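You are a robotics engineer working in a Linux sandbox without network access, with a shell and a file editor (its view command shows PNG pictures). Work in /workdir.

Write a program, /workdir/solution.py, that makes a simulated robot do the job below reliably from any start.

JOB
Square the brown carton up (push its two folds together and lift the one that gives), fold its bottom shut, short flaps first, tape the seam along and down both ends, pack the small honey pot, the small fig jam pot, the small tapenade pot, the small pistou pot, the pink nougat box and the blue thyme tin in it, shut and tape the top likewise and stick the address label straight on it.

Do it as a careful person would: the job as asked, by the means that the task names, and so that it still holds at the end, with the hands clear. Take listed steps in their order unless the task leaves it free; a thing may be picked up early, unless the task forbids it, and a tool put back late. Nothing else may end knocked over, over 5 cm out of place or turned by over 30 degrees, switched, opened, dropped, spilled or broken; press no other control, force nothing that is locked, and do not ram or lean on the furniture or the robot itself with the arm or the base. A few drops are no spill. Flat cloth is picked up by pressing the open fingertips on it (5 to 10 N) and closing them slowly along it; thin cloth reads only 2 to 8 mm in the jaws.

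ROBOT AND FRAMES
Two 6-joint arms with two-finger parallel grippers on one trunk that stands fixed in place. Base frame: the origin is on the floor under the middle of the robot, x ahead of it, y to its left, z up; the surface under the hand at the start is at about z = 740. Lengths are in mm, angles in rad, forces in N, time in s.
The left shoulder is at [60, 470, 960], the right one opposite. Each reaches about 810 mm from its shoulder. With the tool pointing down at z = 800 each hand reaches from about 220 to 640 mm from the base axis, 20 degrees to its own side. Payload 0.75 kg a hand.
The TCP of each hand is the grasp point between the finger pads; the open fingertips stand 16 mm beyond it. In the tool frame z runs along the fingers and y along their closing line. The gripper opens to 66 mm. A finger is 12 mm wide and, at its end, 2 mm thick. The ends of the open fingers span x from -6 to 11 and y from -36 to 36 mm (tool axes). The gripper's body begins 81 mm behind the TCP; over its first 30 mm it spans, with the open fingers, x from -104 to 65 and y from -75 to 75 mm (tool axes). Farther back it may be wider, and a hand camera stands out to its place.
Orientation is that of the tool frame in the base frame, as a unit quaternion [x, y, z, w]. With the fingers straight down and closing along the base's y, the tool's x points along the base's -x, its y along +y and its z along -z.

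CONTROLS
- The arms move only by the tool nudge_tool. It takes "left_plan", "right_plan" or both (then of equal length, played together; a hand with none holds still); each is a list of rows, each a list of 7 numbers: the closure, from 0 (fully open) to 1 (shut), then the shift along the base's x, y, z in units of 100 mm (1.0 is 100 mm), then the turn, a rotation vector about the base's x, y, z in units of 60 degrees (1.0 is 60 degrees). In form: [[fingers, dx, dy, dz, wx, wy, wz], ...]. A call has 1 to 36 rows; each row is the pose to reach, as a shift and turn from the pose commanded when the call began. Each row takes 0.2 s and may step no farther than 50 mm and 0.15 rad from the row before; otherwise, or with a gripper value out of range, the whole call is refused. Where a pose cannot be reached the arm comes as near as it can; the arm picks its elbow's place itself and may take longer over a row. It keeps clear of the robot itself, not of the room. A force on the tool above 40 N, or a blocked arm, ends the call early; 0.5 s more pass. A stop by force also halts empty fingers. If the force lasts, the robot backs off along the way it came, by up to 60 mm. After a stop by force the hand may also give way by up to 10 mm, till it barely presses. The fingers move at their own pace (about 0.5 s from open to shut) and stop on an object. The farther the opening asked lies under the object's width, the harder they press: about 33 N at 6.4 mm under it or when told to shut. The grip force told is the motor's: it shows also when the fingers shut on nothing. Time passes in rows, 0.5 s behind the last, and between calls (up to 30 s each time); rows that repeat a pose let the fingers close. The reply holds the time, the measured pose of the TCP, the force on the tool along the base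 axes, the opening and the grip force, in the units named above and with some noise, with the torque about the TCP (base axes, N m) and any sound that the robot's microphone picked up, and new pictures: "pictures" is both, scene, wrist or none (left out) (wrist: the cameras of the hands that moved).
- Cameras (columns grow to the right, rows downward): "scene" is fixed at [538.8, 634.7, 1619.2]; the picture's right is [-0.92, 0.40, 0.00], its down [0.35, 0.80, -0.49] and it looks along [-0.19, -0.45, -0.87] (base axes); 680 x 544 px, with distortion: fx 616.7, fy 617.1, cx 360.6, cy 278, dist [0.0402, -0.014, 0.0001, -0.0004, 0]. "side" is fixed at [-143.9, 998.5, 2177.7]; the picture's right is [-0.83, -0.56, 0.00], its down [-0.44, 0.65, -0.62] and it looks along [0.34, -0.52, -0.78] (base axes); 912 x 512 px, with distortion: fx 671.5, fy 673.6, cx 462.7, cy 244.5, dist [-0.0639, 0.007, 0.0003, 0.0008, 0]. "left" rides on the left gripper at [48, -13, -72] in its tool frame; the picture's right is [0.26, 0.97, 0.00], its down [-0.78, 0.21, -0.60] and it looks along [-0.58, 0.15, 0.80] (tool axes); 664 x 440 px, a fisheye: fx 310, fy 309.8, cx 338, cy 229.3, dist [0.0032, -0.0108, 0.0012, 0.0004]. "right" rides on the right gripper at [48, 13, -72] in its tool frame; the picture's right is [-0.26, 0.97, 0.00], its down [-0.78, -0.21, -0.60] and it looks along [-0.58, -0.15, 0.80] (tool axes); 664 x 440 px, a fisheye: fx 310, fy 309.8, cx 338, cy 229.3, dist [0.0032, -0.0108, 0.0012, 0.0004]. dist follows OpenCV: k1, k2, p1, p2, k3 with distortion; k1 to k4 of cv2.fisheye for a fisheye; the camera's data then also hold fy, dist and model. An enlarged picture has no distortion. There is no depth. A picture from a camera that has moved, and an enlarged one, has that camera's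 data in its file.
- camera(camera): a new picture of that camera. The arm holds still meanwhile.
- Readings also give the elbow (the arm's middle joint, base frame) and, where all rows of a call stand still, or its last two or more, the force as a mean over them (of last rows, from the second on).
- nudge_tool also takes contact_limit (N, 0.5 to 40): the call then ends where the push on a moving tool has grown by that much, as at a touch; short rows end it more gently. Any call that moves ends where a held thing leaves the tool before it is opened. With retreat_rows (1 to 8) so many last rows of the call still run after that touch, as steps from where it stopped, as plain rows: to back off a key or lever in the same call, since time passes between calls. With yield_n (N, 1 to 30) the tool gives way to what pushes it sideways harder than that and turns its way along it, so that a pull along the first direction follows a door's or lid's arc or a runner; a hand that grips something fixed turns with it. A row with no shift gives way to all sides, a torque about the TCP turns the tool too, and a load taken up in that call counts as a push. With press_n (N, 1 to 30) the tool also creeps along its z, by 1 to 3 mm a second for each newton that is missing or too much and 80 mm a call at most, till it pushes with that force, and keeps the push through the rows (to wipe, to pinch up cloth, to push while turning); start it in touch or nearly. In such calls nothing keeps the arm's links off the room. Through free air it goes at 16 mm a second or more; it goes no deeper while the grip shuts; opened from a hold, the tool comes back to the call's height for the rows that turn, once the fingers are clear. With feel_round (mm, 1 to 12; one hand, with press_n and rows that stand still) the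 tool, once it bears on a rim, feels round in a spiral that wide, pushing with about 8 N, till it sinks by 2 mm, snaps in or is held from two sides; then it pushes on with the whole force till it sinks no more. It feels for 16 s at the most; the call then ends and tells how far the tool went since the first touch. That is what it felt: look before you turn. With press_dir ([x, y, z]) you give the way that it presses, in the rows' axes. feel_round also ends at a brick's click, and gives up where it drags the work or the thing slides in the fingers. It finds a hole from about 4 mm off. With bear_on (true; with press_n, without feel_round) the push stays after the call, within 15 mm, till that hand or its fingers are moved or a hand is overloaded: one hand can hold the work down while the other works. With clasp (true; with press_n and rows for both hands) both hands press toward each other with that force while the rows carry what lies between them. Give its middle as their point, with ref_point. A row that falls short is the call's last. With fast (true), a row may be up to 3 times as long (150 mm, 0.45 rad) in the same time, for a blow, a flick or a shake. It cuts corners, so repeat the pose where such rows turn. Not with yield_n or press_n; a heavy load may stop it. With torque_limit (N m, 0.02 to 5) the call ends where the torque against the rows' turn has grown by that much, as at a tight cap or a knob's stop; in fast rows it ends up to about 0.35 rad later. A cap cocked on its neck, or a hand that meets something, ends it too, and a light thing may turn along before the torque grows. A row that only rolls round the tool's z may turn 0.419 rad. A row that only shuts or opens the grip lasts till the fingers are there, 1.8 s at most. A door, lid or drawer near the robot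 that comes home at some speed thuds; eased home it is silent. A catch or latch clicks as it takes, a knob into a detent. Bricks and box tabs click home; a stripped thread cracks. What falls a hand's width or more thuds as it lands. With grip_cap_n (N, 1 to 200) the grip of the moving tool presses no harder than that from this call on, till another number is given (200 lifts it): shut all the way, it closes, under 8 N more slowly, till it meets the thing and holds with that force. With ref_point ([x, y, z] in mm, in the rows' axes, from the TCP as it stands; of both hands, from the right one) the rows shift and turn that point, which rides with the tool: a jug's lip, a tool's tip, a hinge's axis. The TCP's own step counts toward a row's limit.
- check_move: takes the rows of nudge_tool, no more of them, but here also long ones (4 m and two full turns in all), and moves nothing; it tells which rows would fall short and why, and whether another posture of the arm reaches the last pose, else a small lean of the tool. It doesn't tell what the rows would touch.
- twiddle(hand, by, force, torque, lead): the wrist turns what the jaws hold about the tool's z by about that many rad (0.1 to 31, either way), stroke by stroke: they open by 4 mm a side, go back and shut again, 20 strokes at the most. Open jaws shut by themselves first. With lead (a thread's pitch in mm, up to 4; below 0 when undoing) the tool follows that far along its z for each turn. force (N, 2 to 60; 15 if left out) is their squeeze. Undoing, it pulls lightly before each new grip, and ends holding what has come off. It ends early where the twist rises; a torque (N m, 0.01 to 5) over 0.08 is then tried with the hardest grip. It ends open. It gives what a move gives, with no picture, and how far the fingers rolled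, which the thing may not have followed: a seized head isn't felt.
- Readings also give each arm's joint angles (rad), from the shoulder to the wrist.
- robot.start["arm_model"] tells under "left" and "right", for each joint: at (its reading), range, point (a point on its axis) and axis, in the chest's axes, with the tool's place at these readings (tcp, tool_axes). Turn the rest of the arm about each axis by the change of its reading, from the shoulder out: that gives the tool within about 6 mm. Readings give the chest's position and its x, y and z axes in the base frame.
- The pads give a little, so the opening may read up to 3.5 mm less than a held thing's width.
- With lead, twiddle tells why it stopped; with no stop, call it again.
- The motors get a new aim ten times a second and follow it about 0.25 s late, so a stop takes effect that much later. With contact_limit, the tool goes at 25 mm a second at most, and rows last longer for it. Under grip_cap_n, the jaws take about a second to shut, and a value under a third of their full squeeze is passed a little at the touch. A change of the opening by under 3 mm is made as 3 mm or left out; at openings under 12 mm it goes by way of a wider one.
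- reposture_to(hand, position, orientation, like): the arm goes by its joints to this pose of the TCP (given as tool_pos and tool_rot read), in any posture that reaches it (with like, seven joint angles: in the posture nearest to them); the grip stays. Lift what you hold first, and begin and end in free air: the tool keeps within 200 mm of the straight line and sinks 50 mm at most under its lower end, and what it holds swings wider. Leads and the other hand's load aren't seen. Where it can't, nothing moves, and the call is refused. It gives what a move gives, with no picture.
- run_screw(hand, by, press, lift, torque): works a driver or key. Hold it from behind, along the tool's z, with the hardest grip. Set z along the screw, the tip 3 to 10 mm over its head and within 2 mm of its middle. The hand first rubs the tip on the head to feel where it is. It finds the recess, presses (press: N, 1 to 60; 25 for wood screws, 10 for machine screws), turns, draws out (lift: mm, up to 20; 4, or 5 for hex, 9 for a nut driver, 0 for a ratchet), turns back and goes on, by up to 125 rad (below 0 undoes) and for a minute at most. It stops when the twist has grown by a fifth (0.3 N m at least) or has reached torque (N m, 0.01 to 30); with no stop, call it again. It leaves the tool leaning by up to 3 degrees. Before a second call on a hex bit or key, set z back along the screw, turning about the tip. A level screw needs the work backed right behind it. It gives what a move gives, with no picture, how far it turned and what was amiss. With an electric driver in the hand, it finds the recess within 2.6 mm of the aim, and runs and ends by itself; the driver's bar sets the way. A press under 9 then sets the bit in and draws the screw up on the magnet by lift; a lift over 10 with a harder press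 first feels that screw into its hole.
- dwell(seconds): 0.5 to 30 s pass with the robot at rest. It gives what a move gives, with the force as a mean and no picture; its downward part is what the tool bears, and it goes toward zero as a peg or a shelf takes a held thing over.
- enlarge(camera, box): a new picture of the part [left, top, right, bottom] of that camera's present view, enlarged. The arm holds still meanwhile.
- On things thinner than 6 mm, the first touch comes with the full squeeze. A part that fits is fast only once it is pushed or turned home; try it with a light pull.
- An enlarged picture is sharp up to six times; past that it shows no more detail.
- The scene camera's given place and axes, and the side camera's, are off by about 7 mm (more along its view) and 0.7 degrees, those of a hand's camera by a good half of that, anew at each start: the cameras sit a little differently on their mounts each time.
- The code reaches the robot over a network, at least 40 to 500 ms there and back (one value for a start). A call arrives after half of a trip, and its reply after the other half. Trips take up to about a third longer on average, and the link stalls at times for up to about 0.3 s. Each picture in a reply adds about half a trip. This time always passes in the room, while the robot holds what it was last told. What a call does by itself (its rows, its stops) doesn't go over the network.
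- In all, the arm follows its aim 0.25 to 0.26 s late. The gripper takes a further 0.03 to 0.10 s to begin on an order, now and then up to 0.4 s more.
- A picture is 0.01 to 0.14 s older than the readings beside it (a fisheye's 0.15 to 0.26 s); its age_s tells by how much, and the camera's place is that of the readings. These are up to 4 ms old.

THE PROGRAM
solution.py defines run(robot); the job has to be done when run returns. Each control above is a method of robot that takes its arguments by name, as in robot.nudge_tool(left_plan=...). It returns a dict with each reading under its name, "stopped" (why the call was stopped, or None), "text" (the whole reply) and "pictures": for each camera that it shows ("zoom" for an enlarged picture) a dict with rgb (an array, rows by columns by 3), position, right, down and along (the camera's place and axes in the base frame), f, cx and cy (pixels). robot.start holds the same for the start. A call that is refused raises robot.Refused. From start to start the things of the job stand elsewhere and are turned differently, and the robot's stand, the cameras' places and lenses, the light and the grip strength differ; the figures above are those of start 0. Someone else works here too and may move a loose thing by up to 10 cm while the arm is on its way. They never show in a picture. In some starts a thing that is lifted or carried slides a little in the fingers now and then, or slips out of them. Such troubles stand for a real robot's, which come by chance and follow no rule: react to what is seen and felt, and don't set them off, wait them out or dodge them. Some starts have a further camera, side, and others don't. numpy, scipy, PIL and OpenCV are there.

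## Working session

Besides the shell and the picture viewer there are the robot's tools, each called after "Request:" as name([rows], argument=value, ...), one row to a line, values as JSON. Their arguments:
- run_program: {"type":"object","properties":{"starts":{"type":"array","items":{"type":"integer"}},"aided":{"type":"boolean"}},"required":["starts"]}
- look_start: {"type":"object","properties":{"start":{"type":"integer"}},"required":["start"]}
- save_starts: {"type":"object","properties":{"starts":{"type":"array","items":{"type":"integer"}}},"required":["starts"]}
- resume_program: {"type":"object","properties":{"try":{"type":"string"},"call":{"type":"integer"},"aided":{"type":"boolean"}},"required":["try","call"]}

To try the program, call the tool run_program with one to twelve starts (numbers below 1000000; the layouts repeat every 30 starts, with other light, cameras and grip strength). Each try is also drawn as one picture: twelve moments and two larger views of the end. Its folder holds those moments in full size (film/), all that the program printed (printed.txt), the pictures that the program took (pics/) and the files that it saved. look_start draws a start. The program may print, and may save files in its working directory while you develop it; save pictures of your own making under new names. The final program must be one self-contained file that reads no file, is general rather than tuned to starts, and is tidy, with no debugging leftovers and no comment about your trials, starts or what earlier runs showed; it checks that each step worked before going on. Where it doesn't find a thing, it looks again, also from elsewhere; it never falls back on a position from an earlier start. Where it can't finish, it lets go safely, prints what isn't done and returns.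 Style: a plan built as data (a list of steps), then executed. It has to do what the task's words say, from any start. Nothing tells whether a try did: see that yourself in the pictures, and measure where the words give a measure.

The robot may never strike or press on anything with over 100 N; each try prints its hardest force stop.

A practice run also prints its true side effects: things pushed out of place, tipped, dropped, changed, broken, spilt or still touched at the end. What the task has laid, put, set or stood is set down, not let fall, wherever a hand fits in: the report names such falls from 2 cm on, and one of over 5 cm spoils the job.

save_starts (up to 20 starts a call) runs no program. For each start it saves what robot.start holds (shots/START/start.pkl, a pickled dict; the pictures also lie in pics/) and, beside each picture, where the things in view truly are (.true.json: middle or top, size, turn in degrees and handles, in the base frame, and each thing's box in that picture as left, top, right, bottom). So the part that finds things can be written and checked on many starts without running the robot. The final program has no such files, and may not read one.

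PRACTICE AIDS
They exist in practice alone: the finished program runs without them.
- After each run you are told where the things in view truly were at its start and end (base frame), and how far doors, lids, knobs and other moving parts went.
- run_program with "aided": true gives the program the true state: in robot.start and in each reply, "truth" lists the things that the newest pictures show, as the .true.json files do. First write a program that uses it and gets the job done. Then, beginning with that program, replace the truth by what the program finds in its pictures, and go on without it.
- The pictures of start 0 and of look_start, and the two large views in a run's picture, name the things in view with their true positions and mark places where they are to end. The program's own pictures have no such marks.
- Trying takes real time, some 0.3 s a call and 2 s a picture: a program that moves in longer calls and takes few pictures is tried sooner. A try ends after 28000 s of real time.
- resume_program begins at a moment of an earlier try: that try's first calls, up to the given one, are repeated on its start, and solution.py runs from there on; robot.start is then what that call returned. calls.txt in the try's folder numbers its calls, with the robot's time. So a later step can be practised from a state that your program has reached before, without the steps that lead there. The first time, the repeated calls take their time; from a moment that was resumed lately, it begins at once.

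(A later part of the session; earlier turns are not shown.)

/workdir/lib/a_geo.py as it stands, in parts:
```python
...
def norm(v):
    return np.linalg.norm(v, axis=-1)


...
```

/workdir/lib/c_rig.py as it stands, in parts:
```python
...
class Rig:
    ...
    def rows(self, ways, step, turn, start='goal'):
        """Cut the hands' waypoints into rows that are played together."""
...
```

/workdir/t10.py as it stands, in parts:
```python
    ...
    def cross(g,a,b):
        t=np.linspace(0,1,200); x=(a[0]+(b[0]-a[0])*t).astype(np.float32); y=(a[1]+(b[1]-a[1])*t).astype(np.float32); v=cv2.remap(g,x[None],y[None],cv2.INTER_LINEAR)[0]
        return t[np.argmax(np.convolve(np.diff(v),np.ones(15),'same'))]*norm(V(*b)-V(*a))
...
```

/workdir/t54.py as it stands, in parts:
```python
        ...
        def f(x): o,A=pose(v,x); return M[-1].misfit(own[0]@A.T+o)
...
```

Request:
run_program(starts=[3000,3001,3004,3005,3008,3010,3011,3017,3018,3020])

```text
start 3000: the program ran to its end; ended at 1259 s after 556 calls; force stops 0; side effects: none; picture: runs/086_start3000/film.png
truly, at the start (base frame, mm): brown carton middle [409.0, 116.0, 742.0], turned -98.0 degrees; small honey pot middle [521.0, 449.0, 769.0], turned -68.0 degrees; brown carton inside top [370.0, 122.0, 838.0], turned -98.0 degrees; small fig jam pot middle [554.0, 368.0, 769.0], turned -68.0 degrees; small tapenade pot middle [445.0, 419.0, 769.0], turned -68.0 degrees; small pistou pot middle [477.0, 337.0, 769.0], turned -68.0 degrees; pink nougat box middle [369.0, 389.0, 762.0], turned -68.0 degrees; blue thyme tin middle [401.0, 307.0, 765.0], turned -68.0 degrees; address label middle [486.0, -254.0, 815.0], turned -89.0 degrees; brown carton back bottom flap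 middle [290.0, -59.0, 752.0], turned to 0.0 degrees (shut 90.0, open 0.0); brown carton left bottom flap middle [321.0, 139.0, 749.0], turned to 0.0 degrees (shut 90.0, open 0.0); brown carton front bottom flap middle [316.0, 129.0, 742.0], turned to 0.0 degrees (shut 90.0, open 0.0); brown carton back wall middle [383.0, -72.0, 752.0], turned to 178.0 degrees (shut 90.0, open 0.0); brown carton left wall middle [410.0, 126.0, 749.0], turned to 2.0 degrees (shut 90.0, open 0.0); preserves board middle [461.0, 378.0, 744.0], turned -68.0 degrees; brown carton back top flap middle [476.0, -85.0, 752.0], turned to 0.0 degrees (shut 90.0, open 0.0)
truly, at the end (base frame, mm): brown carton middle [398.0, 62.0, 787.0], turned 1.0 degrees; small honey pot middle [474.0, -70.0, 768.0], turned -107.0 degrees; brown carton inside top [399.0, -35.0, 748.0], turned 1.0 degrees; small fig jam pot middle [470.0, -4.0, 768.0], turned -67.0 degrees; small tapenade pot middle [414.0, -77.0, 768.0], turned -101.0 degrees; small pistou pot middle [417.0, 3.0, 768.0], turned -74.0 degrees; pink nougat box middle [345.0, -68.0, 761.0], turned -90.0 degrees; blue thyme tin middle [344.0, -11.0, 764.0], turned -90.0 degrees; address label middle [402.0, 3.0, 835.0], turned -89.0 degrees; red tape gun middle [454.0, -396.0, 769.0], turned 0.0 degrees; preserves board middle [461.0, 378.0, 744.0], turned -68.0 degrees; label feeder middle [514.0, -254.0, 777.0], turned -89.0 degrees; brown carton back wall middle [407.0, -132.0, 787.0], turned to 92.0 degrees (shut 90.0, open 0.0); brown carton back top flap middle [406.0, -84.0, 833.0], turned to 90.2 degrees (shut 90.0, open 0.0); brown carton left top flap middle [344.0, -34.0, 829.0], turned to 90.0 degrees (shut 90.0, open 0.0); brown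 carton front top flap middle [399.0, 13.0, 833.0], turned to 90.2 degrees (shut 90.0, open 0.0)
truly, parts that move: brown carton back bottom flap turns from 90 (shut) to 0 (open) degrees: 0 at the start, -0.1 to 90.3 on the way, 90 at the end; brown carton left bottom flap turns from 90 (shut) to 0 (open) degrees: 0 at the start, 0 to 124.5 on the way, 89.8 at the end; brown carton front bottom flap turns from 90 (shut) to 0 (open) degrees: 0 at the start, -1.2 to 90.4 on the way, 90 at the end; brown carton back wall turns from 90 (shut) to 0 (open) degrees: 178 at the start, 45 to 178 on the way, 92 at the end; brown carton left wall turns from 90 (shut) to 0 (open) degrees: 2 at the start, 2 to 135 on the way, 88 at the end; brown carton back top flap turns from 90 (shut) to 0 (open) degrees: 0 at the start, -0.3 to 90.3 on the way, 90.2 at the end; brown carton right top flap turns from 90 (shut) to 0 (open) degrees: -0 at the start, -0 to 109.3 on the way, 90 at the end; brown carton left top flap turns from 90 (shut) to 0 (open) degrees: 0 at the start, 0 to 106.2 on the way, 90 at the end
Could not pack the pistou pot: the pistou pot is not where it was.
The carton is packed, taped and labelled.

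start 3001: the program ran to its end; ended at 1115 s after 600 calls; force stops 0; side effects: none; picture: runs/086_start3001/film.png
truly, at the start (base frame, mm): brown carton middle [405.0, 110.0, 742.0], turned -94.0 degrees; small honey pot middle [563.0, 401.0, 769.0], turned -116.0 degrees; brown carton inside top [365.0, 113.0, 838.0], turned -94.0 degrees; small fig jam pot middle [525.0, 321.0, 769.0], turned -116.0 degrees; small tapenade pot middle [489.0, 436.0, 769.0], turned -116.0 degrees; small pistou pot middle [451.0, 357.0, 769.0], turned -116.0 degrees; pink nougat box middle [416.0, 472.0, 762.0], turned -116.0 degrees; blue thyme tin middle [377.0, 393.0, 765.0], turned -116.0 degrees; address label middle [487.0, -258.0, 815.0], turned -93.0 degrees; brown carton back bottom flap middle [297.0, -72.0, 752.0], turned to 0.0 degrees (shut 90.0, open 0.0); brown carton right bottom flap middle [300.0, -83.0, 745.0], turned to -0.0 degrees (shut 90.0, open 0.0); brown carton left bottom flap middle [316.0, 127.0, 749.0], turned to 0.0 degrees (shut 90.0, open 0.0); brown carton front bottom flap middle [311.0, 117.0, 742.0], turned to 0.0 degrees (shut 90.0, open 0.0); brown carton back wall middle [391.0, -79.0, 752.0], turned to 178.0 degrees (shut 90.0, open 0.0); brown carton right wall middle [390.0, -89.0, 745.0], turned to 2.0 degrees (shut 90.0, open 0.0); brown carton left wall middle [405.0, 121.0, 749.0], turned to 2.0 degrees (shut 90.0, open 0.0)
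truly, at the end (base frame, mm): brown carton middle [400.0, 73.0, 787.0], turned 1.0 degrees; small honey pot middle [471.0, -59.0, 768.0], turned 124.0 degrees; brown carton inside top [402.0, -24.0, 748.0], turned 1.0 degrees; small fig jam pot middle [470.0, 7.0, 768.0], turned 159.0 degrees; small tapenade pot middle [415.0, -65.0, 768.0], turned -124.0 degrees; small pistou pot middle [413.0, 12.0, 768.0], turned -76.0 degrees; pink nougat box middle [344.0, -57.0, 761.0], turned -95.0 degrees; blue thyme tin middle [341.0, 4.0, 764.0], turned -89.0 degrees; address label middle [402.0, 16.0, 835.0], turned -89.0 degrees; red tape gun middle [452.0, -393.0, 769.0], turned 1.0 degrees; label feeder middle [515.0, -259.0, 777.0], turned -93.0 degrees; preserves board middle [470.0, 397.0, 744.0], turned -116.0 degrees; brown carton back wall middle [409.0, -121.0, 787.0], turned to 91.2 degrees (shut 90.0, open 0.0); brown carton back top flap middle [407.0, -73.0, 833.0], turned to 90.1 degrees (shut 90.0, open 0.0); brown carton left top flap middle [346.0, -25.0, 829.0], turned to 90.0 degrees (shut 90.0, open 0.0); brown carton front top flap middle [401.0, 24.0, 833.0], turned to 90.2 degrees (shut 90.0, open 0.0)
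truly, parts that move: brown carton back bottom flap turns from 90 (shut) to 0 (open) degrees: 0 at the start, 0 to 90.3 on the way, 90 at the end; brown carton right bottom flap turns from 90 (shut) to 0 (open) degrees: -0 at the start, -0 to 122.7 on the way, 89.8 at the end; brown carton left bottom flap turns from 90 (shut) to 0 (open) degrees: 0 at the start, 0 to 124.4 on the way, 89.8 at the end; brown carton front bottom flap turns from 90 (shut) to 0 (open) degrees: 0 at the start, -2.3 to 90.3 on the way, 90 at the end; brown carton back wall turns from 90 (shut) to 0 (open) degrees: 178 at the start, 45 to 178 on the way, 91.2 at the end; brown carton right wall turns from 90 (shut) to 0 (open) degrees: 2 at the start, 2 to 135 on the way, 88.8 at the end; brown carton left wall turns from 90 (shut) to 0 (open) degrees: 2 at the start, 2 to 135 on the way, 88.8 at the end; brown carton back top flap turns from 90 (shut) to 0 (open) degrees: 0 at the start, -0.8 to 90.3 on the way, 90.1 at the end
Could not pack the fig jam pot: the fig jam pot is not where it was.
Could not pack the pistou pot: a move was stopped: stopped in row 6 (left hand): the held thing left the tool; the commanded pose is now the measured one.
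Could not pack the nougat box: a move was stopped: stopped in row 5 (left hand): the held thing left the tool; the commanded pose is now the measured one.
The carton is packed, taped and labelled.

start 3004: the program ran to its end; ended at 1036 s after 546 calls; force stops 0; side effects: none; picture: runs/086_start3004/film.png
truly, at the start (base frame, mm): brown carton middle [483.0, 119.0, 742.0], turned -99.0 degrees; small honey pot middle [391.0, 309.0, 769.0], turned 137.0 degrees; brown carton inside top [444.0, 125.0, 838.0], turned -99.0 degrees; small fig jam pot middle [326.0, 368.0, 769.0], turned 137.0 degrees; small tapenade pot middle [446.0, 369.0, 769.0], turned 137.0 degrees; small pistou pot middle [382.0, 429.0, 769.0], turned 137.0 degrees; pink nougat box middle [502.0, 429.0, 762.0], turned 137.0 degrees; blue thyme tin middle [437.0, 489.0, 765.0], turned 137.0 degrees; address label middle [521.0, -252.0, 815.0], turned -97.0 degrees; brown carton back bottom flap middle [362.0, -55.0, 752.0], turned to 0.0 degrees (shut 90.0, open 0.0); brown carton right bottom flap middle [364.0, -66.0, 745.0], turned to -0.0 degrees (shut 90.0, open 0.0); brown carton front bottom flap middle [390.0, 133.0, 742.0], turned to 0.0 degrees (shut 90.0, open 0.0); brown carton left bottom flap middle [395.0, 142.0, 749.0], turned to 0.0 degrees (shut 90.0, open 0.0); brown carton back wall middle [455.0, -69.0, 752.0], turned to 178.0 degrees (shut 90.0, open 0.0); brown carton right wall middle [453.0, -79.0, 745.0], turned to 2.0 degrees (shut 90.0, open 0.0); brown carton left wall middle [484.0, 129.0, 749.0], turned to 2.0 degrees (shut 90.0, open 0.0)
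truly, at the end (base frame, mm): brown carton middle [400.0, 69.0, 787.0], turned 1.0 degrees; small honey pot middle [475.0, -60.0, 768.0], turned -42.0 degrees; brown carton inside top [402.0, -27.0, 748.0], turned 1.0 degrees; small tapenade pot middle [413.0, -63.0, 768.0], turned -130.0 degrees; small pistou pot middle [415.0, 11.0, 768.0], turned 139.0 degrees; pink nougat box middle [345.0, -58.0, 761.0], turned -88.0 degrees; blue thyme tin middle [342.0, 1.0, 764.0], turned 89.0 degrees; address label middle [404.0, 10.0, 835.0], turned -88.0 degrees; red tape gun middle [422.0, -403.0, 769.0], turned 3.0 degrees; preserves board middle [414.0, 399.0, 744.0], turned 137.0 degrees; brown carton back wall middle [410.0, -124.0, 787.0], turned to 91.8 degrees (shut 90.0, open 0.0); label feeder middle [549.0, -256.0, 777.0], turned -97.0 degrees; brown carton back top flap middle [409.0, -76.0, 833.0], turned to 90.2 degrees (shut 90.0, open 0.0); brown carton left top flap middle [346.0, -27.0, 829.0], turned to 90.0 degrees (shut 90.0, open 0.0); brown carton front top flap middle [401.0, 21.0, 833.0], turned to 90.2 degrees (shut 90.0, open 0.0); brown carton back bottom flap middle [409.0, -76.0, 742.0], turned to 90.0 degrees (shut 90.0, open 0.0)
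truly, parts that move: brown carton back bottom flap turns from 90 (shut) to 0 (open) degrees: 0 at the start, -0.1 to 90.3 on the way, 90 at the end; brown carton right bottom flap turns from 90 (shut) to 0 (open) degrees: -0 at the start, -0 to 124.3 on the way, 89.8 at the end; brown carton front bottom flap turns from 90 (shut) to 0 (open) degrees: 0 at the start, -2.3 to 90.4 on the way, 90 at the end; brown carton left bottom flap turns from 90 (shut) to 0 (open) degrees: 0 at the start, 0 to 124.8 on the way, 89.8 at the end; brown carton back wall turns from 90 (shut) to 0 (open) degrees: 178 at the start, 45 to 178 on the way, 91.8 at the end; brown carton right wall turns from 90 (shut) to 0 (open) degrees: 2 at the start, 2 to 135 on the way, 88.2 at the end; brown carton left wall turns from 90 (shut) to 0 (open) degrees: 2 at the start, 2 to 135 on the way, 88.2 at the end; brown carton back top flap turns from 90 (shut) to 0 (open) degrees: 0 at the start, -0.9 to 90.3 on the way, 90.2 at the end
The carton is packed, taped and labelled.

start 3005: the program ran to its end; ended at 1041 s after 541 calls; force stops 0; side effects: none; picture: runs/086_start3005/film.png
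truly, at the start (base frame, mm): brown carton middle [437.0, 124.0, 742.0], turned -67.0 degrees; small honey pot middle [541.0, 444.0, 769.0], turned -106.0 degrees; brown carton inside top [401.0, 108.0, 838.0], turned -67.0 degrees; small fig jam pot middle [517.0, 359.0, 769.0], turned -106.0 degrees; small tapenade pot middle [462.0, 466.0, 769.0], turned -106.0 degrees; small pistou pot middle [438.0, 381.0, 769.0], turned -106.0 degrees; pink nougat box middle [383.0, 488.0, 762.0], turned -106.0 degrees; blue thyme tin middle [359.0, 404.0, 765.0], turned -106.0 degrees; address label middle [542.0, -265.0, 815.0], turned -90.0 degrees; brown carton left bottom flap middle [351.0, 98.0, 749.0], turned to 0.0 degrees (shut 90.0, open 0.0); brown carton front bottom flap middle [351.0, 87.0, 742.0], turned to 0.0 degrees (shut 90.0, open 0.0); brown carton back bottom flap middle [426.0, -88.0, 752.0], turned to 0.0 degrees (shut 90.0, open 0.0); brown carton left wall middle [433.0, 133.0, 749.0], turned to 2.0 degrees (shut 90.0, open 0.0); brown carton right bottom flap middle [433.0, -95.0, 745.0], turned to -0.0 degrees (shut 90.0, open 0.0); brown carton back wall middle [512.0, -51.0, 752.0], turned to 178.0 degrees (shut 90.0, open 0.0); brown carton right wall middle [516.0, -60.0, 745.0], turned to 2.0 degrees (shut 90.0, open 0.0)
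truly, at the end (base frame, mm): brown carton middle [402.0, 66.0, 787.0], turned 0.0 degrees; small honey pot middle [462.0, -74.0, 768.0], turned 79.0 degrees; brown carton inside top [402.0, -31.0, 748.0], turned 0.0 degrees; small fig jam pot middle [474.0, 5.0, 768.0], turned -85.0 degrees; small tapenade pot middle [413.0, -73.0, 768.0], turned -108.0 degrees; small pistou pot middle [411.0, 3.0, 768.0], turned -85.0 degrees; pink nougat box middle [344.0, -61.0, 761.0], turned -90.0 degrees; blue thyme tin middle [341.0, -5.0, 764.0], turned -91.0 degrees; address label middle [407.0, 5.0, 835.0], turned -90.0 degrees; preserves board middle [450.0, 424.0, 744.0], turned -106.0 degrees; red tape gun middle [496.0, -408.0, 769.0], turned 2.0 degrees; brown carton back wall middle [409.0, -128.0, 787.0], turned to 92.0 degrees (shut 90.0, open 0.0); brown carton back top flap middle [409.0, -80.0, 833.0], turned to 90.1 degrees (shut 90.0, open 0.0); label feeder middle [570.0, -265.0, 777.0], turned -90.0 degrees; brown carton left top flap middle [347.0, -30.0, 829.0], turned to 90.0 degrees (shut 90.0, open 0.0); brown carton front top flap middle [402.0, 18.0, 833.0], turned to 90.2 degrees (shut 90.0, open 0.0)
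truly, parts that move: brown carton left bottom flap turns from 90 (shut) to 0 (open) degrees: 0 at the start, 0 to 125 on the way, 89.8 at the end; brown carton front bottom flap turns from 90 (shut) to 0 (open) degrees: 0 at the start, -1 to 90.4 on the way, 90 at the end; brown carton back bottom flap turns from 90 (shut) to 0 (open) degrees: 0 at the start, -0.1 to 90.3 on the way, 90 at the end; brown carton left wall turns from 90 (shut) to 0 (open) degrees: 2 at the start, 2 to 135 on the way, 88 at the end; brown carton right bottom flap turns from 90 (shut) to 0 (open) degrees: -0 at the start, -0 to 123.2 on the way, 89.8 at the end; brown carton back wall turns from 90 (shut) to 0 (open) degrees: 178 at the start, 45 to 178 on the way, 92 at the end; brown carton right wall turns from 90 (shut) to 0 (open) degrees: 2 at the start, 2 to 135 on the way, 88 at the end; brown carton left top flap turns from 90 (shut) to 0 (open) degrees: 0 at the start, 0 to 106.9 on the way, 90 at the end
The carton is packed, taped and labelled.

start 3008: the program ran to its end; ended at 1067 s after 562 calls; force stops 0; side effects: none; picture: runs/086_start3008/film.png
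truly, at the start (base frame, mm): brown carton middle [490.0, 125.0, 742.0], turned -90.0 degrees; small honey pot middle [397.0, 388.0, 769.0], turned 97.0 degrees; brown carton inside top [450.0, 125.0, 838.0], turned -90.0 degrees; small fig jam pot middle [386.0, 475.0, 769.0], turned 97.0 degrees; small tapenade pot middle [479.0, 398.0, 769.0], turned 97.0 degrees; small pistou pot middle [468.0, 485.0, 769.0], turned 97.0 degrees; pink nougat box middle [560.0, 408.0, 762.0], turned 97.0 degrees; blue thyme tin middle [549.0, 496.0, 765.0], turned 97.0 degrees; address label middle [542.0, -265.0, 815.0], turned -90.0 degrees; brown carton left bottom flap middle [400.0, 135.0, 749.0], turned to 0.0 degrees (shut 90.0, open 0.0); brown carton front bottom flap middle [396.0, 125.0, 742.0], turned to 0.0 degrees (shut 90.0, open 0.0); brown carton back bottom flap middle [396.0, -65.0, 752.0], turned to 0.0 degrees (shut 90.0, open 0.0); brown carton right bottom flap middle [400.0, -75.0, 745.0], turned to -0.0 degrees (shut 90.0, open 0.0); preserves board middle [473.0, 442.0, 744.0], turned 97.0 degrees; brown carton left wall middle [490.0, 135.0, 749.0], turned to 2.0 degrees (shut 90.0, open 0.0); brown carton back wall middle [490.0, -65.0, 752.0], turned to 178.0 degrees (shut 90.0, open 0.0)
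truly, at the end (base frame, mm): brown carton middle [404.0, 62.0, 787.0], turned 0.0 degrees; brown carton inside top [403.0, -34.0, 748.0], turned 0.0 degrees; small fig jam pot middle [476.0, -1.0, 768.0], turned 77.0 degrees; small tapenade pot middle [413.0, -67.0, 768.0], turned -148.0 degrees; small pistou pot middle [422.0, 5.0, 768.0], turned 96.0 degrees; pink nougat box middle [343.0, -64.0, 761.0], turned -91.0 degrees; blue thyme tin middle [347.0, -5.0, 764.0], turned 89.0 degrees; address label middle [408.0, 4.0, 835.0], turned -90.0 degrees; red tape gun middle [494.0, -396.0, 769.0], turned 1.0 degrees; preserves board middle [473.0, 442.0, 744.0], turned 97.0 degrees; brown carton back wall middle [409.0, -131.0, 787.0], turned to 91.9 degrees (shut 90.0, open 0.0); brown carton back top flap middle [409.0, -83.0, 833.0], turned to 90.2 degrees (shut 90.0, open 0.0); label feeder middle [570.0, -265.0, 777.0], turned -90.0 degrees; brown carton left top flap middle [348.0, -33.0, 829.0], turned to 90.0 degrees (shut 90.0, open 0.0); brown carton front top flap middle [404.0, 14.0, 833.0], turned to 90.2 degrees (shut 90.0, open 0.0); brown carton right top flap middle [465.0, -36.0, 829.0], turned to 90.0 degrees (shut 90.0, open 0.0)
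truly, parts that move: brown carton left bottom flap turns from 90 (shut) to 0 (open) degrees: 0 at the start, 0 to 124 on the way, 89.8 at the end; brown carton front bottom flap turns from 90 (shut) to 0 (open) degrees: 0 at the start, -1.1 to 90.3 on the way, 90 at the end; brown carton back bottom flap turns from 90 (shut) to 0 (open) degrees: 0 at the start, -0.2 to 90.3 on the way, 90 at the end; brown carton right bottom flap turns from 90 (shut) to 0 (open) degrees: -0 at the start, -0 to 123.2 on the way, 89.8 at the end; brown carton left wall turns from 90 (shut) to 0 (open) degrees: 2 at the start, 2 to 135 on the way, 88.1 at the end; brown carton back wall turns from 90 (shut) to 0 (open) degrees: 178 at the start, 45 to 178 on the way, 91.9 at the end; brown carton right wall turns from 90 (shut) to 0 (open) degrees: 2 at the start, 2 to 135 on the way, 88.1 at the end; brown carton back top flap turns from 90 (shut) to 0 (open) degrees: 0 at the start, -0.3 to 90.3 on the way, 90.2 at the end
Could not pack the pistou pot: a move was stopped: stopped in row 6 (left hand): the held thing left the tool; the commanded pose is now the measured one.
The carton is packed, taped and labelled.

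start 3010: the program ran to its end; ended at 1095 s after 580 calls; force stops 0; side effects: none; picture: runs/086_start3010/film.png
truly, at the start (base frame, mm): brown carton middle [381.0, 119.0, 742.0], turned -99.0 degrees; small honey pot middle [317.0, 321.0, 769.0], turned 115.0 degrees; brown carton inside top [342.0, 126.0, 838.0], turned -99.0 degrees; small fig jam pot middle [280.0, 401.0, 769.0], turned 115.0 degrees; small tapenade pot middle [391.0, 356.0, 769.0], turned 115.0 degrees; small pistou pot middle [354.0, 436.0, 769.0], turned 115.0 degrees; pink nougat box middle [466.0, 391.0, 762.0], turned 115.0 degrees; blue thyme tin middle [428.0, 470.0, 765.0], turned 115.0 degrees; address label middle [440.0, -253.0, 815.0], turned -88.0 degrees; brown carton back bottom flap middle [257.0, -53.0, 752.0], turned to 0.0 degrees (shut 90.0, open 0.0); brown carton back wall middle [350.0, -68.0, 752.0], turned to 178.0 degrees (shut 90.0, open 0.0); preserves board middle [373.0, 396.0, 744.0], turned 115.0 degrees; brown carton left bottom flap middle [294.0, 144.0, 749.0], turned to 0.0 degrees (shut 90.0, open 0.0); brown carton front bottom flap middle [289.0, 135.0, 742.0], turned to 0.0 degrees (shut 90.0, open 0.0); brown carton left wall middle [383.0, 129.0, 749.0], turned to 2.0 degrees (shut 90.0, open 0.0); brown carton back top flap middle [443.0, -83.0, 752.0], turned to 0.0 degrees (shut 90.0, open 0.0)
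truly, at the end (base frame, mm): brown carton middle [407.0, 68.0, 787.0], turned 1.0 degrees; small honey pot middle [484.0, -62.0, 768.0], turned 33.0 degrees; brown carton inside top [409.0, -29.0, 748.0], turned 1.0 degrees; small fig jam pot middle [480.0, 1.0, 768.0], turned -46.0 degrees; small tapenade pot middle [420.0, -70.0, 768.0], turned 1.0 degrees; small pistou pot middle [420.0, 5.0, 768.0], turned 96.0 degrees; pink nougat box middle [350.0, -59.0, 761.0], turned -88.0 degrees; blue thyme tin middle [350.0, -3.0, 764.0], turned 90.0 degrees; address label middle [409.0, 13.0, 835.0], turned -88.0 degrees; red tape gun middle [376.0, -403.0, 769.0], turned -4.0 degrees; preserves board middle [372.0, 396.0, 744.0], turned 115.0 degrees; label feeder middle [468.0, -252.0, 777.0], turned -88.0 degrees; brown carton back wall middle [416.0, -126.0, 787.0], turned to 92.0 degrees (shut 90.0, open 0.0); brown carton back top flap middle [416.0, -77.0, 833.0], turned to 90.2 degrees (shut 90.0, open 0.0); brown carton left top flap middle [353.0, -28.0, 829.0], turned to 90.0 degrees (shut 90.0, open 0.0); brown carton front top flap middle [408.0, 20.0, 833.0], turned to 90.2 degrees (shut 90.0, open 0.0)
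truly, parts that move: brown carton back bottom flap turns from 90 (shut) to 0 (open) degrees: 0 at the start, -0.1 to 90.3 on the way, 90 at the end; brown carton back wall turns from 90 (shut) to 0 (open) degrees: 178 at the start, 45 to 178 on the way, 92 at the end; brown carton left bottom flap turns from 90 (shut) to 0 (open) degrees: 0 at the start, 0 to 124.7 on the way, 89.8 at the end; brown carton front bottom flap turns from 90 (shut) to 0 (open) degrees: 0 at the start, -2.3 to 90.3 on the way, 90 at the end; brown carton left wall turns from 90 (shut) to 0 (open) degrees: 2 at the start, 2 to 135 on the way, 88 at the end; brown carton back top flap turns from 90 (shut) to 0 (open) degrees: 0 at the start, -0.5 to 90.3 on the way, 90.2 at the end; brown carton front top flap turns from 90 (shut) to 0 (open) degrees: 0 at the start, -0.5 to 90.3 on the way, 90.2 at the end; brown carton left top flap turns from 90 (shut) to 0 (open) degrees: 0 at the start, -0.2 to 106.1 on the way, 90 at the end
Could not pack the honey pot: a move was stopped: stopped in row 7 (left hand): the held thing left the tool; the commanded pose is now the measured one.
The carton is packed, taped and labelled.

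start 3011: the program ran to its end; ended at 1204 s after 545 calls; force stops 0; side effects: none; picture: runs/086_start3011/film.png
truly, at the start (base frame, mm): brown carton middle [445.0, 127.0, 742.0], turned -85.0 degrees; small honey pot middle [465.0, 363.0, 769.0], turned 133.0 degrees; brown carton inside top [406.0, 124.0, 838.0], turned -85.0 degrees; small fig jam pot middle [406.0, 427.0, 769.0], turned 133.0 degrees; small tapenade pot middle [525.0, 418.0, 769.0], turned 133.0 degrees; small pistou pot middle [466.0, 483.0, 769.0], turned 133.0 degrees; pink nougat box middle [586.0, 474.0, 762.0], turned 133.0 degrees; blue thyme tin middle [526.0, 539.0, 765.0], turned 133.0 degrees; address label middle [552.0, -251.0, 815.0], turned -88.0 degrees; brown carton back bottom flap middle [368.0, -70.0, 752.0], turned to 0.0 degrees (shut 90.0, open 0.0); brown carton right bottom flap middle [372.0, -79.0, 745.0], turned to -0.0 degrees (shut 90.0, open 0.0); brown carton left bottom flap middle [355.0, 130.0, 749.0], turned to 0.0 degrees (shut 90.0, open 0.0); brown carton back wall middle [461.0, -62.0, 752.0], turned to 178.0 degrees (shut 90.0, open 0.0); brown carton front bottom flap middle [352.0, 120.0, 742.0], turned to 0.0 degrees (shut 90.0, open 0.0); brown carton right wall middle [462.0, -72.0, 745.0], turned to 2.0 degrees (shut 90.0, open 0.0); brown carton left wall middle [445.0, 138.0, 749.0], turned to 2.0 degrees (shut 90.0, open 0.0)
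truly, at the end (base frame, mm): brown carton middle [394.0, 70.0, 787.0], turned 2.0 degrees; small honey pot middle [470.0, -61.0, 768.0], turned 33.0 degrees; small fig jam pot middle [470.0, 7.0, 768.0], turned 136.0 degrees; small tapenade pot middle [409.0, -69.0, 768.0], turned 4.0 degrees; small pistou pot middle [406.0, 10.0, 768.0], turned 134.0 degrees; pink nougat box middle [338.0, -58.0, 761.0], turned -89.0 degrees; blue thyme tin middle [339.0, 0.0, 764.0], turned 91.0 degrees; address label middle [399.0, 12.0, 835.0], turned -88.0 degrees; red tape gun middle [467.0, -394.0, 769.0], turned 1.0 degrees; brown carton back wall middle [406.0, -124.0, 787.0], turned to 92.0 degrees (shut 90.0, open 0.0); brown carton back top flap middle [404.0, -75.0, 833.0], turned to 90.1 degrees (shut 90.0, open 0.0); preserves board middle [496.0, 451.0, 744.0], turned 133.0 degrees; label feeder middle [580.0, -250.0, 777.0], turned -88.0 degrees; brown carton left top flap middle [341.0, -27.0, 829.0], turned to 90.0 degrees (shut 90.0, open 0.0); brown carton front top flap middle [395.0, 22.0, 833.0], turned to 90.2 degrees (shut 90.0, open 0.0); brown carton right top flap middle [459.0, -27.0, 829.0], turned to 90.0 degrees (shut 90.0, open 0.0)
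truly, parts that move: brown carton back bottom flap turns from 90 (shut) to 0 (open) degrees: 0 at the start, -0.1 to 90.3 on the way, 90 at the end; brown carton right bottom flap turns from 90 (shut) to 0 (open) degrees: -0 at the start, -0 to 122.9 on the way, 89.8 at the end; brown carton left bottom flap turns from 90 (shut) to 0 (open) degrees: 0 at the start, 0 to 124.6 on the way, 89.8 at the end; brown carton back wall turns from 90 (shut) to 0 (open) degrees: 178 at the start, 45 to 178 on the way, 92 at the end; brown carton front bottom flap turns from 90 (shut) to 0 (open) degrees: 0 at the start, -2.1 to 90.3 on the way, 90 at the end; brown carton right wall turns from 90 (shut) to 0 (open) degrees: 2 at the start, 2 to 135 on the way, 88 at the end; brown carton left wall turns from 90 (shut) to 0 (open) degrees: 2 at the start, 2 to 135 on the way, 88 at the end; brown carton right top flap turns from 90 (shut) to 0 (open) degrees: -0 at the start, -0 to 108.5 on the way, 90 at the end
The carton is packed, taped and labelled.

start 3017: the program ran to its end; ended at 1214 s after 551 calls; force stops 0; side effects: none; picture: runs/086_start3017/film.png
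truly, at the start (base frame, mm): brown carton middle [451.0, 89.0, 742.0], turned -99.0 degrees; small honey pot middle [516.0, 375.0, 769.0], turned -93.0 degrees; brown carton inside top [412.0, 95.0, 838.0], turned -99.0 degrees; small fig jam pot middle [512.0, 287.0, 769.0], turned -93.0 degrees; small tapenade pot middle [434.0, 379.0, 769.0], turned -93.0 degrees; small pistou pot middle [430.0, 291.0, 769.0], turned -93.0 degrees; pink nougat box middle [352.0, 383.0, 762.0], turned -93.0 degrees; blue thyme tin middle [348.0, 295.0, 765.0], turned -93.0 degrees; address label middle [573.0, -302.0, 815.0], turned -86.0 degrees; brown carton back bottom flap middle [329.0, -84.0, 752.0], turned to 0.0 degrees (shut 90.0, open 0.0); brown carton left bottom flap middle [364.0, 113.0, 749.0], turned to 0.0 degrees (shut 90.0, open 0.0); brown carton front bottom flap middle [358.0, 103.0, 742.0], turned to 0.0 degrees (shut 90.0, open 0.0); brown carton back wall middle [421.0, -99.0, 752.0], turned to 178.0 degrees (shut 90.0, open 0.0); brown carton left wall middle [453.0, 99.0, 749.0], turned to 2.0 degrees (shut 90.0, open 0.0); preserves board middle [432.0, 335.0, 744.0], turned -93.0 degrees; brown carton back top flap middle [514.0, -114.0, 752.0], turned to 0.0 degrees (shut 90.0, open 0.0)
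truly, at the end (base frame, mm): brown carton middle [403.0, 64.0, 787.0], turned 1.0 degrees; small honey pot middle [478.0, -69.0, 768.0], turned -133.0 degrees; brown carton inside top [405.0, -33.0, 748.0], turned 1.0 degrees; small fig jam pot middle [475.0, 0.0, 768.0], turned -52.0 degrees; small tapenade pot middle [419.0, -79.0, 768.0], turned -104.0 degrees; small pistou pot middle [417.0, 0.0, 768.0], turned -53.0 degrees; pink nougat box middle [351.0, -64.0, 761.0], turned -89.0 degrees; blue thyme tin middle [348.0, -10.0, 764.0], turned -89.0 degrees; address label middle [407.0, 4.0, 835.0], turned -88.0 degrees; preserves board middle [432.0, 335.0, 744.0], turned -93.0 degrees; brown carton back wall middle [413.0, -130.0, 787.0], turned to 92.0 degrees (shut 90.0, open 0.0); red tape gun middle [495.0, -455.0, 769.0], turned -3.0 degrees; brown carton back top flap middle [412.0, -81.0, 833.0], turned to 90.1 degrees (shut 90.0, open 0.0); label feeder middle [600.0, -300.0, 777.0], turned -86.0 degrees; brown carton left top flap middle [349.0, -32.0, 829.0], turned to 90.0 degrees (shut 90.0, open 0.0); brown carton front top flap middle [404.0, 16.0, 833.0], turned to 90.2 degrees (shut 90.0, open 0.0)
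truly, parts that move: brown carton back bottom flap turns from 90 (shut) to 0 (open) degrees: 0 at the start, -0.1 to 90.3 on the way, 90 at the end; brown carton left bottom flap turns from 90 (shut) to 0 (open) degrees: 0 at the start, 0 to 124.1 on the way, 89.8 at the end; brown carton front bottom flap turns from 90 (shut) to 0 (open) degrees: 0 at the start, -1.4 to 90.3 on the way, 90 at the end; brown carton back wall turns from 90 (shut) to 0 (open) degrees: 178 at the start, 45 to 178 on the way, 92 at the end; brown carton left wall turns from 90 (shut) to 0 (open) degrees: 2 at the start, 2 to 135 on the way, 88 at the end; brown carton back top flap turns from 90 (shut) to 0 (open) degrees: 0 at the start, -0.7 to 90.3 on the way, 90.1 at the end; brown carton left top flap turns from 90 (shut) to 0 (open) degrees: 0 at the start, -0.1 to 109.7 on the way, 90 at the end; brown carton right bottom flap turns from 90 (shut) to 0 (open) degrees: -0 at the start, -0 to 124.7 on the way, 89.8 at the end
The carton is packed, taped and labelled.

start 3018: the program ran to its end; ended at 1112 s after 542 calls; force stops 0; side effects: none; picture: runs/086_start3018/film.png
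truly, at the start (base frame, mm): brown carton middle [434.0, 68.0, 742.0], turned -80.0 degrees; small honey pot middle [392.0, 293.0, 769.0], turned 122.0 degrees; brown carton inside top [396.0, 61.0, 838.0], turned -80.0 degrees; small fig jam pot middle [346.0, 368.0, 769.0], turned 122.0 degrees; small tapenade pot middle [462.0, 336.0, 769.0], turned 122.0 degrees; small pistou pot middle [415.0, 411.0, 769.0], turned 122.0 degrees; pink nougat box middle [531.0, 379.0, 762.0], turned 122.0 degrees; blue thyme tin middle [485.0, 454.0, 765.0], turned 122.0 degrees; address label middle [457.0, -307.0, 815.0], turned -86.0 degrees; brown carton left bottom flap middle [344.0, 62.0, 749.0], turned to 0.0 degrees (shut 90.0, open 0.0); brown carton front bottom flap middle [342.0, 52.0, 742.0], turned to 0.0 degrees (shut 90.0, open 0.0); brown carton left wall middle [433.0, 78.0, 749.0], turned to 2.0 degrees (shut 90.0, open 0.0); brown carton back bottom flap middle [375.0, -135.0, 752.0], turned to 0.0 degrees (shut 90.0, open 0.0); preserves board middle [438.0, 373.0, 744.0], turned 122.0 degrees; brown carton right bottom flap middle [381.0, -145.0, 745.0], turned to -0.0 degrees (shut 90.0, open 0.0); brown carton back wall middle [468.0, -119.0, 752.0], turned to 178.0 degrees (shut 90.0, open 0.0)
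truly, at the end (base frame, mm): brown carton middle [398.0, 67.0, 787.0], turned 1.0 degrees; brown carton inside top [400.0, -30.0, 748.0], turned 1.0 degrees; small tapenade pot middle [410.0, -63.0, 768.0], turned 20.0 degrees; pink nougat box middle [342.0, -59.0, 761.0], turned -89.0 degrees; blue thyme tin middle [345.0, -4.0, 764.0], turned 91.0 degrees; address label middle [402.0, 5.0, 835.0], turned -89.0 degrees; label feeder middle [485.0, -305.0, 777.0], turned -86.0 degrees; red tape gun middle [408.0, -456.0, 769.0], turned 4.0 degrees; preserves board middle [438.0, 373.0, 744.0], turned 122.0 degrees; brown carton back wall middle [408.0, -126.0, 787.0], turned to 92.0 degrees (shut 90.0, open 0.0); brown carton back top flap middle [407.0, -78.0, 833.0], turned to 90.1 degrees (shut 90.0, open 0.0); brown carton left top flap middle [344.0, -29.0, 829.0], turned to 90.0 degrees (shut 90.0, open 0.0); brown carton front top flap middle [399.0, 19.0, 833.0], turned to 90.2 degrees (shut 90.0, open 0.0); brown carton right top flap middle [462.0, -30.0, 829.0], turned to 90.0 degrees (shut 90.0, open 0.0); brown carton back bottom flap middle [407.0, -78.0, 742.0], turned to 90.0 degrees (shut 90.0, open 0.0); brown carton left wall middle [296.0, -32.0, 787.0], turned to 88.0 degrees (shut 90.0, open 0.0)
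truly, parts that move: brown carton left bottom flap turns from 90 (shut) to 0 (open) degrees: 0 at the start, 0 to 124.6 on the way, 89.8 at the end; brown carton front bottom flap turns from 90 (shut) to 0 (open) degrees: 0 at the start, -1.6 to 90.4 on the way, 90 at the end; brown carton left wall turns from 90 (shut) to 0 (open) degrees: 2 at the start, 2 to 135 on the way, 88 at the end; brown carton back bottom flap turns from 90 (shut) to 0 (open) degrees: 0 at the start, -0.1 to 90.3 on the way, 90 at the end; brown carton right bottom flap turns from 90 (shut) to 0 (open) degrees: -0 at the start, -0 to 124.4 on the way, 89.8 at the end; brown carton back wall turns from 90 (shut) to 0 (open) degrees: 178 at the start, 45 to 178 on the way, 92 at the end; brown carton back top flap turns from 90 (shut) to 0 (open) degrees: 0 at the start, -0.9 to 90.3 on the way, 90.1 at the end; brown carton left top flap turns from 90 (shut) to 0 (open) degrees: 0 at the start, 0 to 107 on the way, 90 at the end
The carton is packed, taped and labelled.

start 3020: the program ran to its end; ended at 1164 s after 555 calls; force stops 0; side effects: none; picture: runs/086_start3020/film.png
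truly, at the start (base frame, mm): brown carton middle [397.0, 91.0, 742.0], turned -82.0 degrees; small honey pot middle [548.0, 367.0, 769.0], turned -95.0 degrees; brown carton inside top [358.0, 86.0, 838.0], turned -82.0 degrees; small fig jam pot middle [541.0, 279.0, 769.0], turned -95.0 degrees; small tapenade pot middle [467.0, 374.0, 769.0], turned -95.0 degrees; small pistou pot middle [460.0, 286.0, 769.0], turned -95.0 degrees; pink nougat box middle [385.0, 380.0, 762.0], turned -95.0 degrees; blue thyme tin middle [378.0, 293.0, 765.0], turned -95.0 degrees; address label middle [519.0, -304.0, 815.0], turned -85.0 degrees; brown carton back bottom flap middle [329.0, -109.0, 752.0], turned to 0.0 degrees (shut 90.0, open 0.0); brown carton left bottom flap middle [307.0, 89.0, 749.0], turned to 0.0 degrees (shut 90.0, open 0.0); brown carton front bottom flap middle [304.0, 79.0, 742.0], turned to 0.0 degrees (shut 90.0, open 0.0); brown carton back wall middle [422.0, -97.0, 752.0], turned to 178.0 degrees (shut 90.0, open 0.0); brown carton left wall middle [396.0, 101.0, 749.0], turned to 2.0 degrees (shut 90.0, open 0.0); preserves board middle [463.0, 330.0, 744.0], turned -95.0 degrees; brown carton back top flap middle [515.0, -85.0, 752.0], turned to 0.0 degrees (shut 90.0, open 0.0)
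truly, at the end (base frame, mm): brown carton middle [405.0, 71.0, 787.0], turned 1.0 degrees; small honey pot middle [476.0, -62.0, 768.0], turned -135.0 degrees; brown carton inside top [406.0, -25.0, 748.0], turned 1.0 degrees; small fig jam pot middle [475.0, 6.0, 768.0], turned -51.0 degrees; small tapenade pot middle [419.0, -69.0, 768.0], turned -100.0 degrees; small pistou pot middle [413.0, 8.0, 768.0], turned -34.0 degrees; pink nougat box middle [347.0, -61.0, 761.0], turned -97.0 degrees; blue thyme tin middle [347.0, 1.0, 764.0], turned -90.0 degrees; address label middle [409.0, 12.0, 835.0], turned -90.0 degrees; preserves board middle [463.0, 330.0, 744.0], turned -95.0 degrees; red tape gun middle [452.0, -451.0, 769.0], turned 2.0 degrees; label feeder middle [547.0, -301.0, 777.0], turned -85.0 degrees; brown carton back wall middle [410.0, -122.0, 787.0], turned to 91.0 degrees (shut 90.0, open 0.0); brown carton back top flap middle [409.0, -74.0, 833.0], turned to 90.1 degrees (shut 90.0, open 0.0); brown carton left top flap middle [349.0, -25.0, 829.0], turned to 90.0 degrees (shut 90.0, open 0.0); brown carton front top flap middle [405.0, 23.0, 833.0], turned to 90.2 degrees (shut 90.0, open 0.0)
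truly, parts that move: brown carton back bottom flap turns from 90 (shut) to 0 (open) degrees: 0 at the start, 0 to 90.3 on the way, 90 at the end; brown carton left bottom flap turns from 90 (shut) to 0 (open) degrees: 0 at the start, 0 to 124.3 on the way, 89.8 at the end; brown carton front bottom flap turns from 90 (shut) to 0 (open) degrees: 0 at the start, -0.6 to 90.5 on the way, 90 at the end; brown carton back wall turns from 90 (shut) to 0 (open) degrees: 178 at the start, 45 to 178 on the way, 91 at the end; brown carton left wall turns from 90 (shut) to 0 (open) degrees: 2 at the start, 2 to 135 on the way, 89 at the end; brown carton back top flap turns from 90 (shut) to 0 (open) degrees: 0 at the start, -0.9 to 90.3 on the way, 90.1 at the end; brown carton left top flap turns from 90 (shut) to 0 (open) degrees: 0 at the start, 0 to 108.6 on the way, 90 at the end; brown carton front top flap turns from 90 (shut) to 0 (open) degrees: 0 at the start, -0.4 to 90.3 on the way, 90.2 at the end
The carton is packed, taped and labelled.
```

```bash
cd /workdir; cp -r lib old/lib086; cp solution.py old/solution086.py
ls runs/086_start3018 runs/086_start3018/film; ls runs/086_start3018/pics | grep png | tr '\n' ' '; cat runs/086_start3018/pics/$(ls runs/086_start3018/pics | grep json | tail -1) | head -c 900
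```

```text
runs/086_start3018:
calls.txt
film
film.png
pics
printed.txt
solution.py

runs/086_start3018/film:
00_0s.png
01_40s.png
02_76s.png
03_116s.png
04_172s.png
05_250s.png
06_390s.png
07_544s.png
08_714s.png
09_836s.png
10_980s.png
11_1112s.png
000_left.png 000_right.png 000_scene.png 000_side.png 002_right.png 005_right.png 011_right.png 016_right.png 019_right.png 024_right.png 029_right.png 033_right.png 039_left.png 044_left.png 049_left.png 053_left.png 058_left.png 063_left.png 067_left.png 073_right.png 077_right.png 081_left.png 085_right.png 099_right.png 125_left.png 142_left.png 158_left.png 173_left.png 211_right.png 214_right.png 220_right.png 229_left.png 239_left.png 256_left.png 259_left.png 263_left.png 267_left.png 287_left.png 303_left.png 315_right.png 318_left.png 324_left.png 337_left.png 340_left.png 346_left.png 358_left.png 362_left.png 367_left.png 380_left.png 383_left.png 388_left.png 401_left.png 404_left.png 410_left.png 423_left.png 426_left.png 432_left.png 445_left.png 459_left.png 471_left.png 503_right.png 506_right.png 513_right.png 521_left.png 530_left.png 547_left.png 550_left.png 553_left.png 556_left.png 566_right.png 579_left.png 595_left.png {"position": [368.4, 73.6, 1078.6], "right": [-0.9803, 0.0597, -0.1884], "down": [0.0456, 0.9959, 0.0781], "along": [0.1923, 0.0679, -0.979], "f": 310.0, "cx": 338.0, "cy": 229.3, "fy": 309.8, "dist": [0.0032, -0.0108, 0.0012, 0.0004], "model": "fisheye", "age_s": 0.212}
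```

View /workdir/runs/086_start3018/film.png

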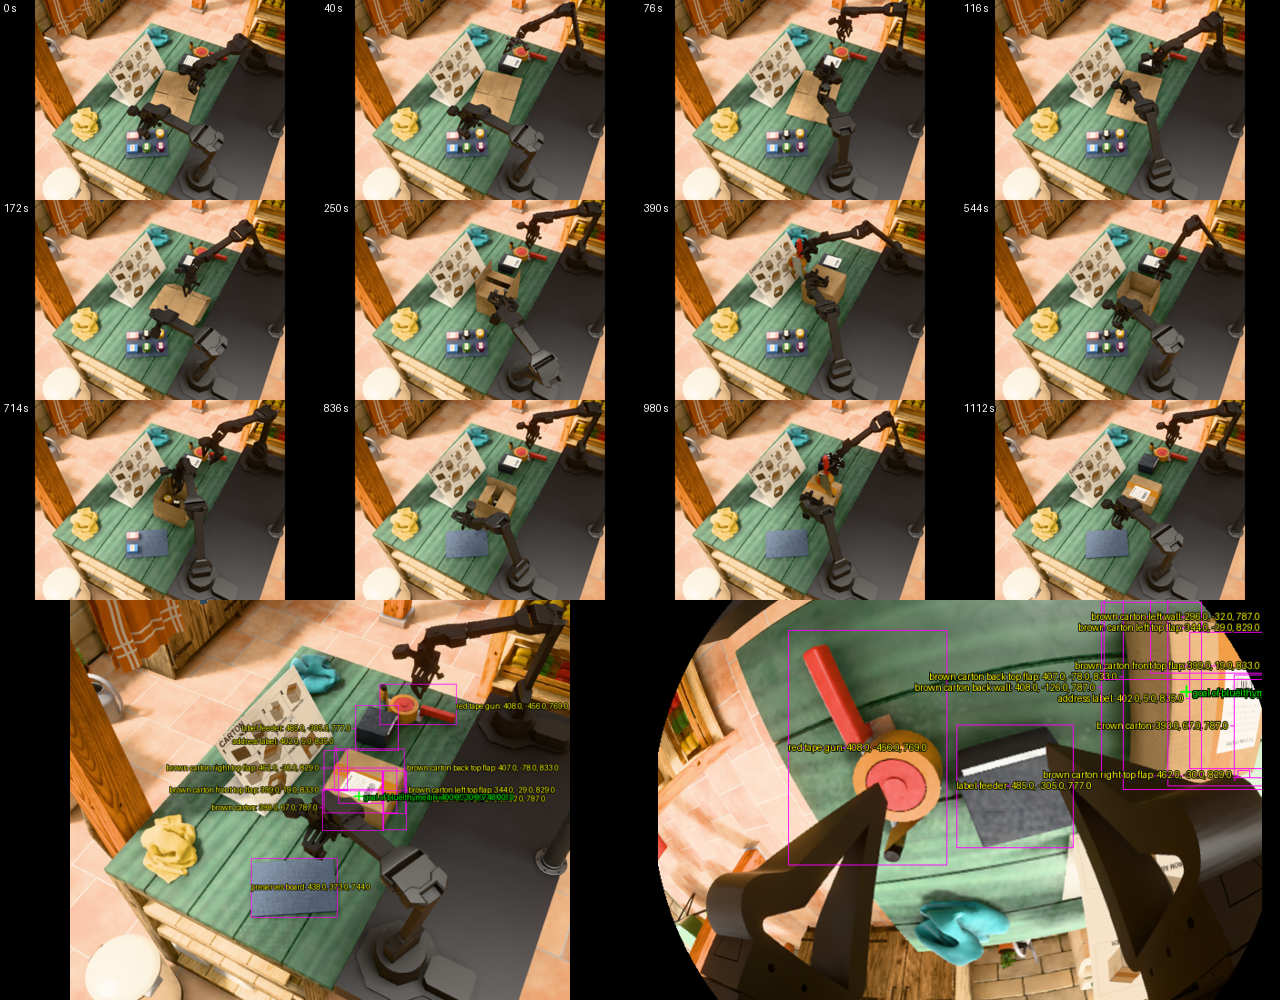

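```bash
cd /workdir; cat > t81.py <<'E'
# t81.py RUN starts : close-ups of an unaided run
import sys,glob,json,os,re,cv2,numpy as np
run=int(sys.argv[1]); rows=[]
def load(f):
    c=json.load(open(f[:-4]+'.json')); c['f_']=f; c['h']=f.split('_')[-1][0]; return c
def crop(c,target,half):
    im=cv2.imread(c['f_']); p=np.array(c['position']); A=np.array([c[k] for k in('right','down','along')]); z=target-p; d=np.linalg.norm(z); z/=d
    up=np.array([1.,0,0]) if z[2]<-.8 else np.array([0,0,1.]); x=np.cross(z,up); x/=np.linalg.norm(x); y=np.cross(z,x)
    u,v=np.meshgrid(np.linspace(-1,1,200)*half/d,np.linspace(-.85,.85,170)*half/d); r=(z+u[...,None]*x+v[...,None]*y)@A.T
    n=np.hypot(r[...,0],r[...,1])+1e-9; a=np.arctan2(n,r[...,2])
    return cv2.remap(im,np.float32(c['cx']+c['f']*r[...,0]*a/n),np.float32(c['cy']+c['f']*r[...,1]*a/n),cv2.INTER_CUBIC)
for s in sys.argv[2:]:
    C=[load(f) for f in sorted(glob.glob('runs/%03d_start%s/pics/*.png'%(run,s))) if not os.path.basename(f).startswith('000')]
    seq=''.join(c['h'] for c in C); M=[m for m in re.finditer('rr+(l{6,})',seq) if m.start()>15]; row=[]
    def pick(cs,target,near):
        def off(c):
            d=target-np.array(c['position']); n=np.linalg.norm(d); return abs(n-near)/40+abs(np.degrees(np.arccos(d@c['along']/n))-18)/8
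        return min(cs,key=off)
    first=[m for m in M if len(m.group(1))>=6][0]; last=M[-1]
    for m,mid in((first,np.array([397,-42,928.])),(last,np.array([404,-30,833.]))):
        cs=[c for c in C[m.start(1)+3:m.start(1)+10] if c['h']=='l']
        near=[c for c in cs if c['position'][0]<mid[0]-150 and c['position'][2]<mid[2]+140]; far=[c for c in cs if c['position'][0]>mid[0]+125]
        row+=[crop(cs[0],mid,135),crop(near[0] if near else cs[1],mid+[-108,0,-30],80),crop(far[-1] if far else cs[2],mid+[108,0,-30],80)]
        if m is first:
            t=np.array([400,75,780.]); top=[c for c in C[m.end(1):last.start()]+C[m.start(1):m.end(1)] if c['h']=='l' and np.hypot(*(np.array(c['position'])-t)[:2])<115 and c['position'][2]<1130]
            row.append(crop(max(top,key=lambda c:c['f_']),t,135))
    row.append(crop(C[-1],mid,135)); r=np.hstack(row); cv2.putText(r,s,(2,14),0,.5,(0,0,255),2); rows.append(r)
cv2.imwrite('v/a.png',np.vstack(rows))
E
python3 t81.py 86 3000 3001 3004 3005 3008; cp v/a.png v/b.png; python3 t81.py 86 3010 3011 3017 3018 3020
```

```text
(no output)
```

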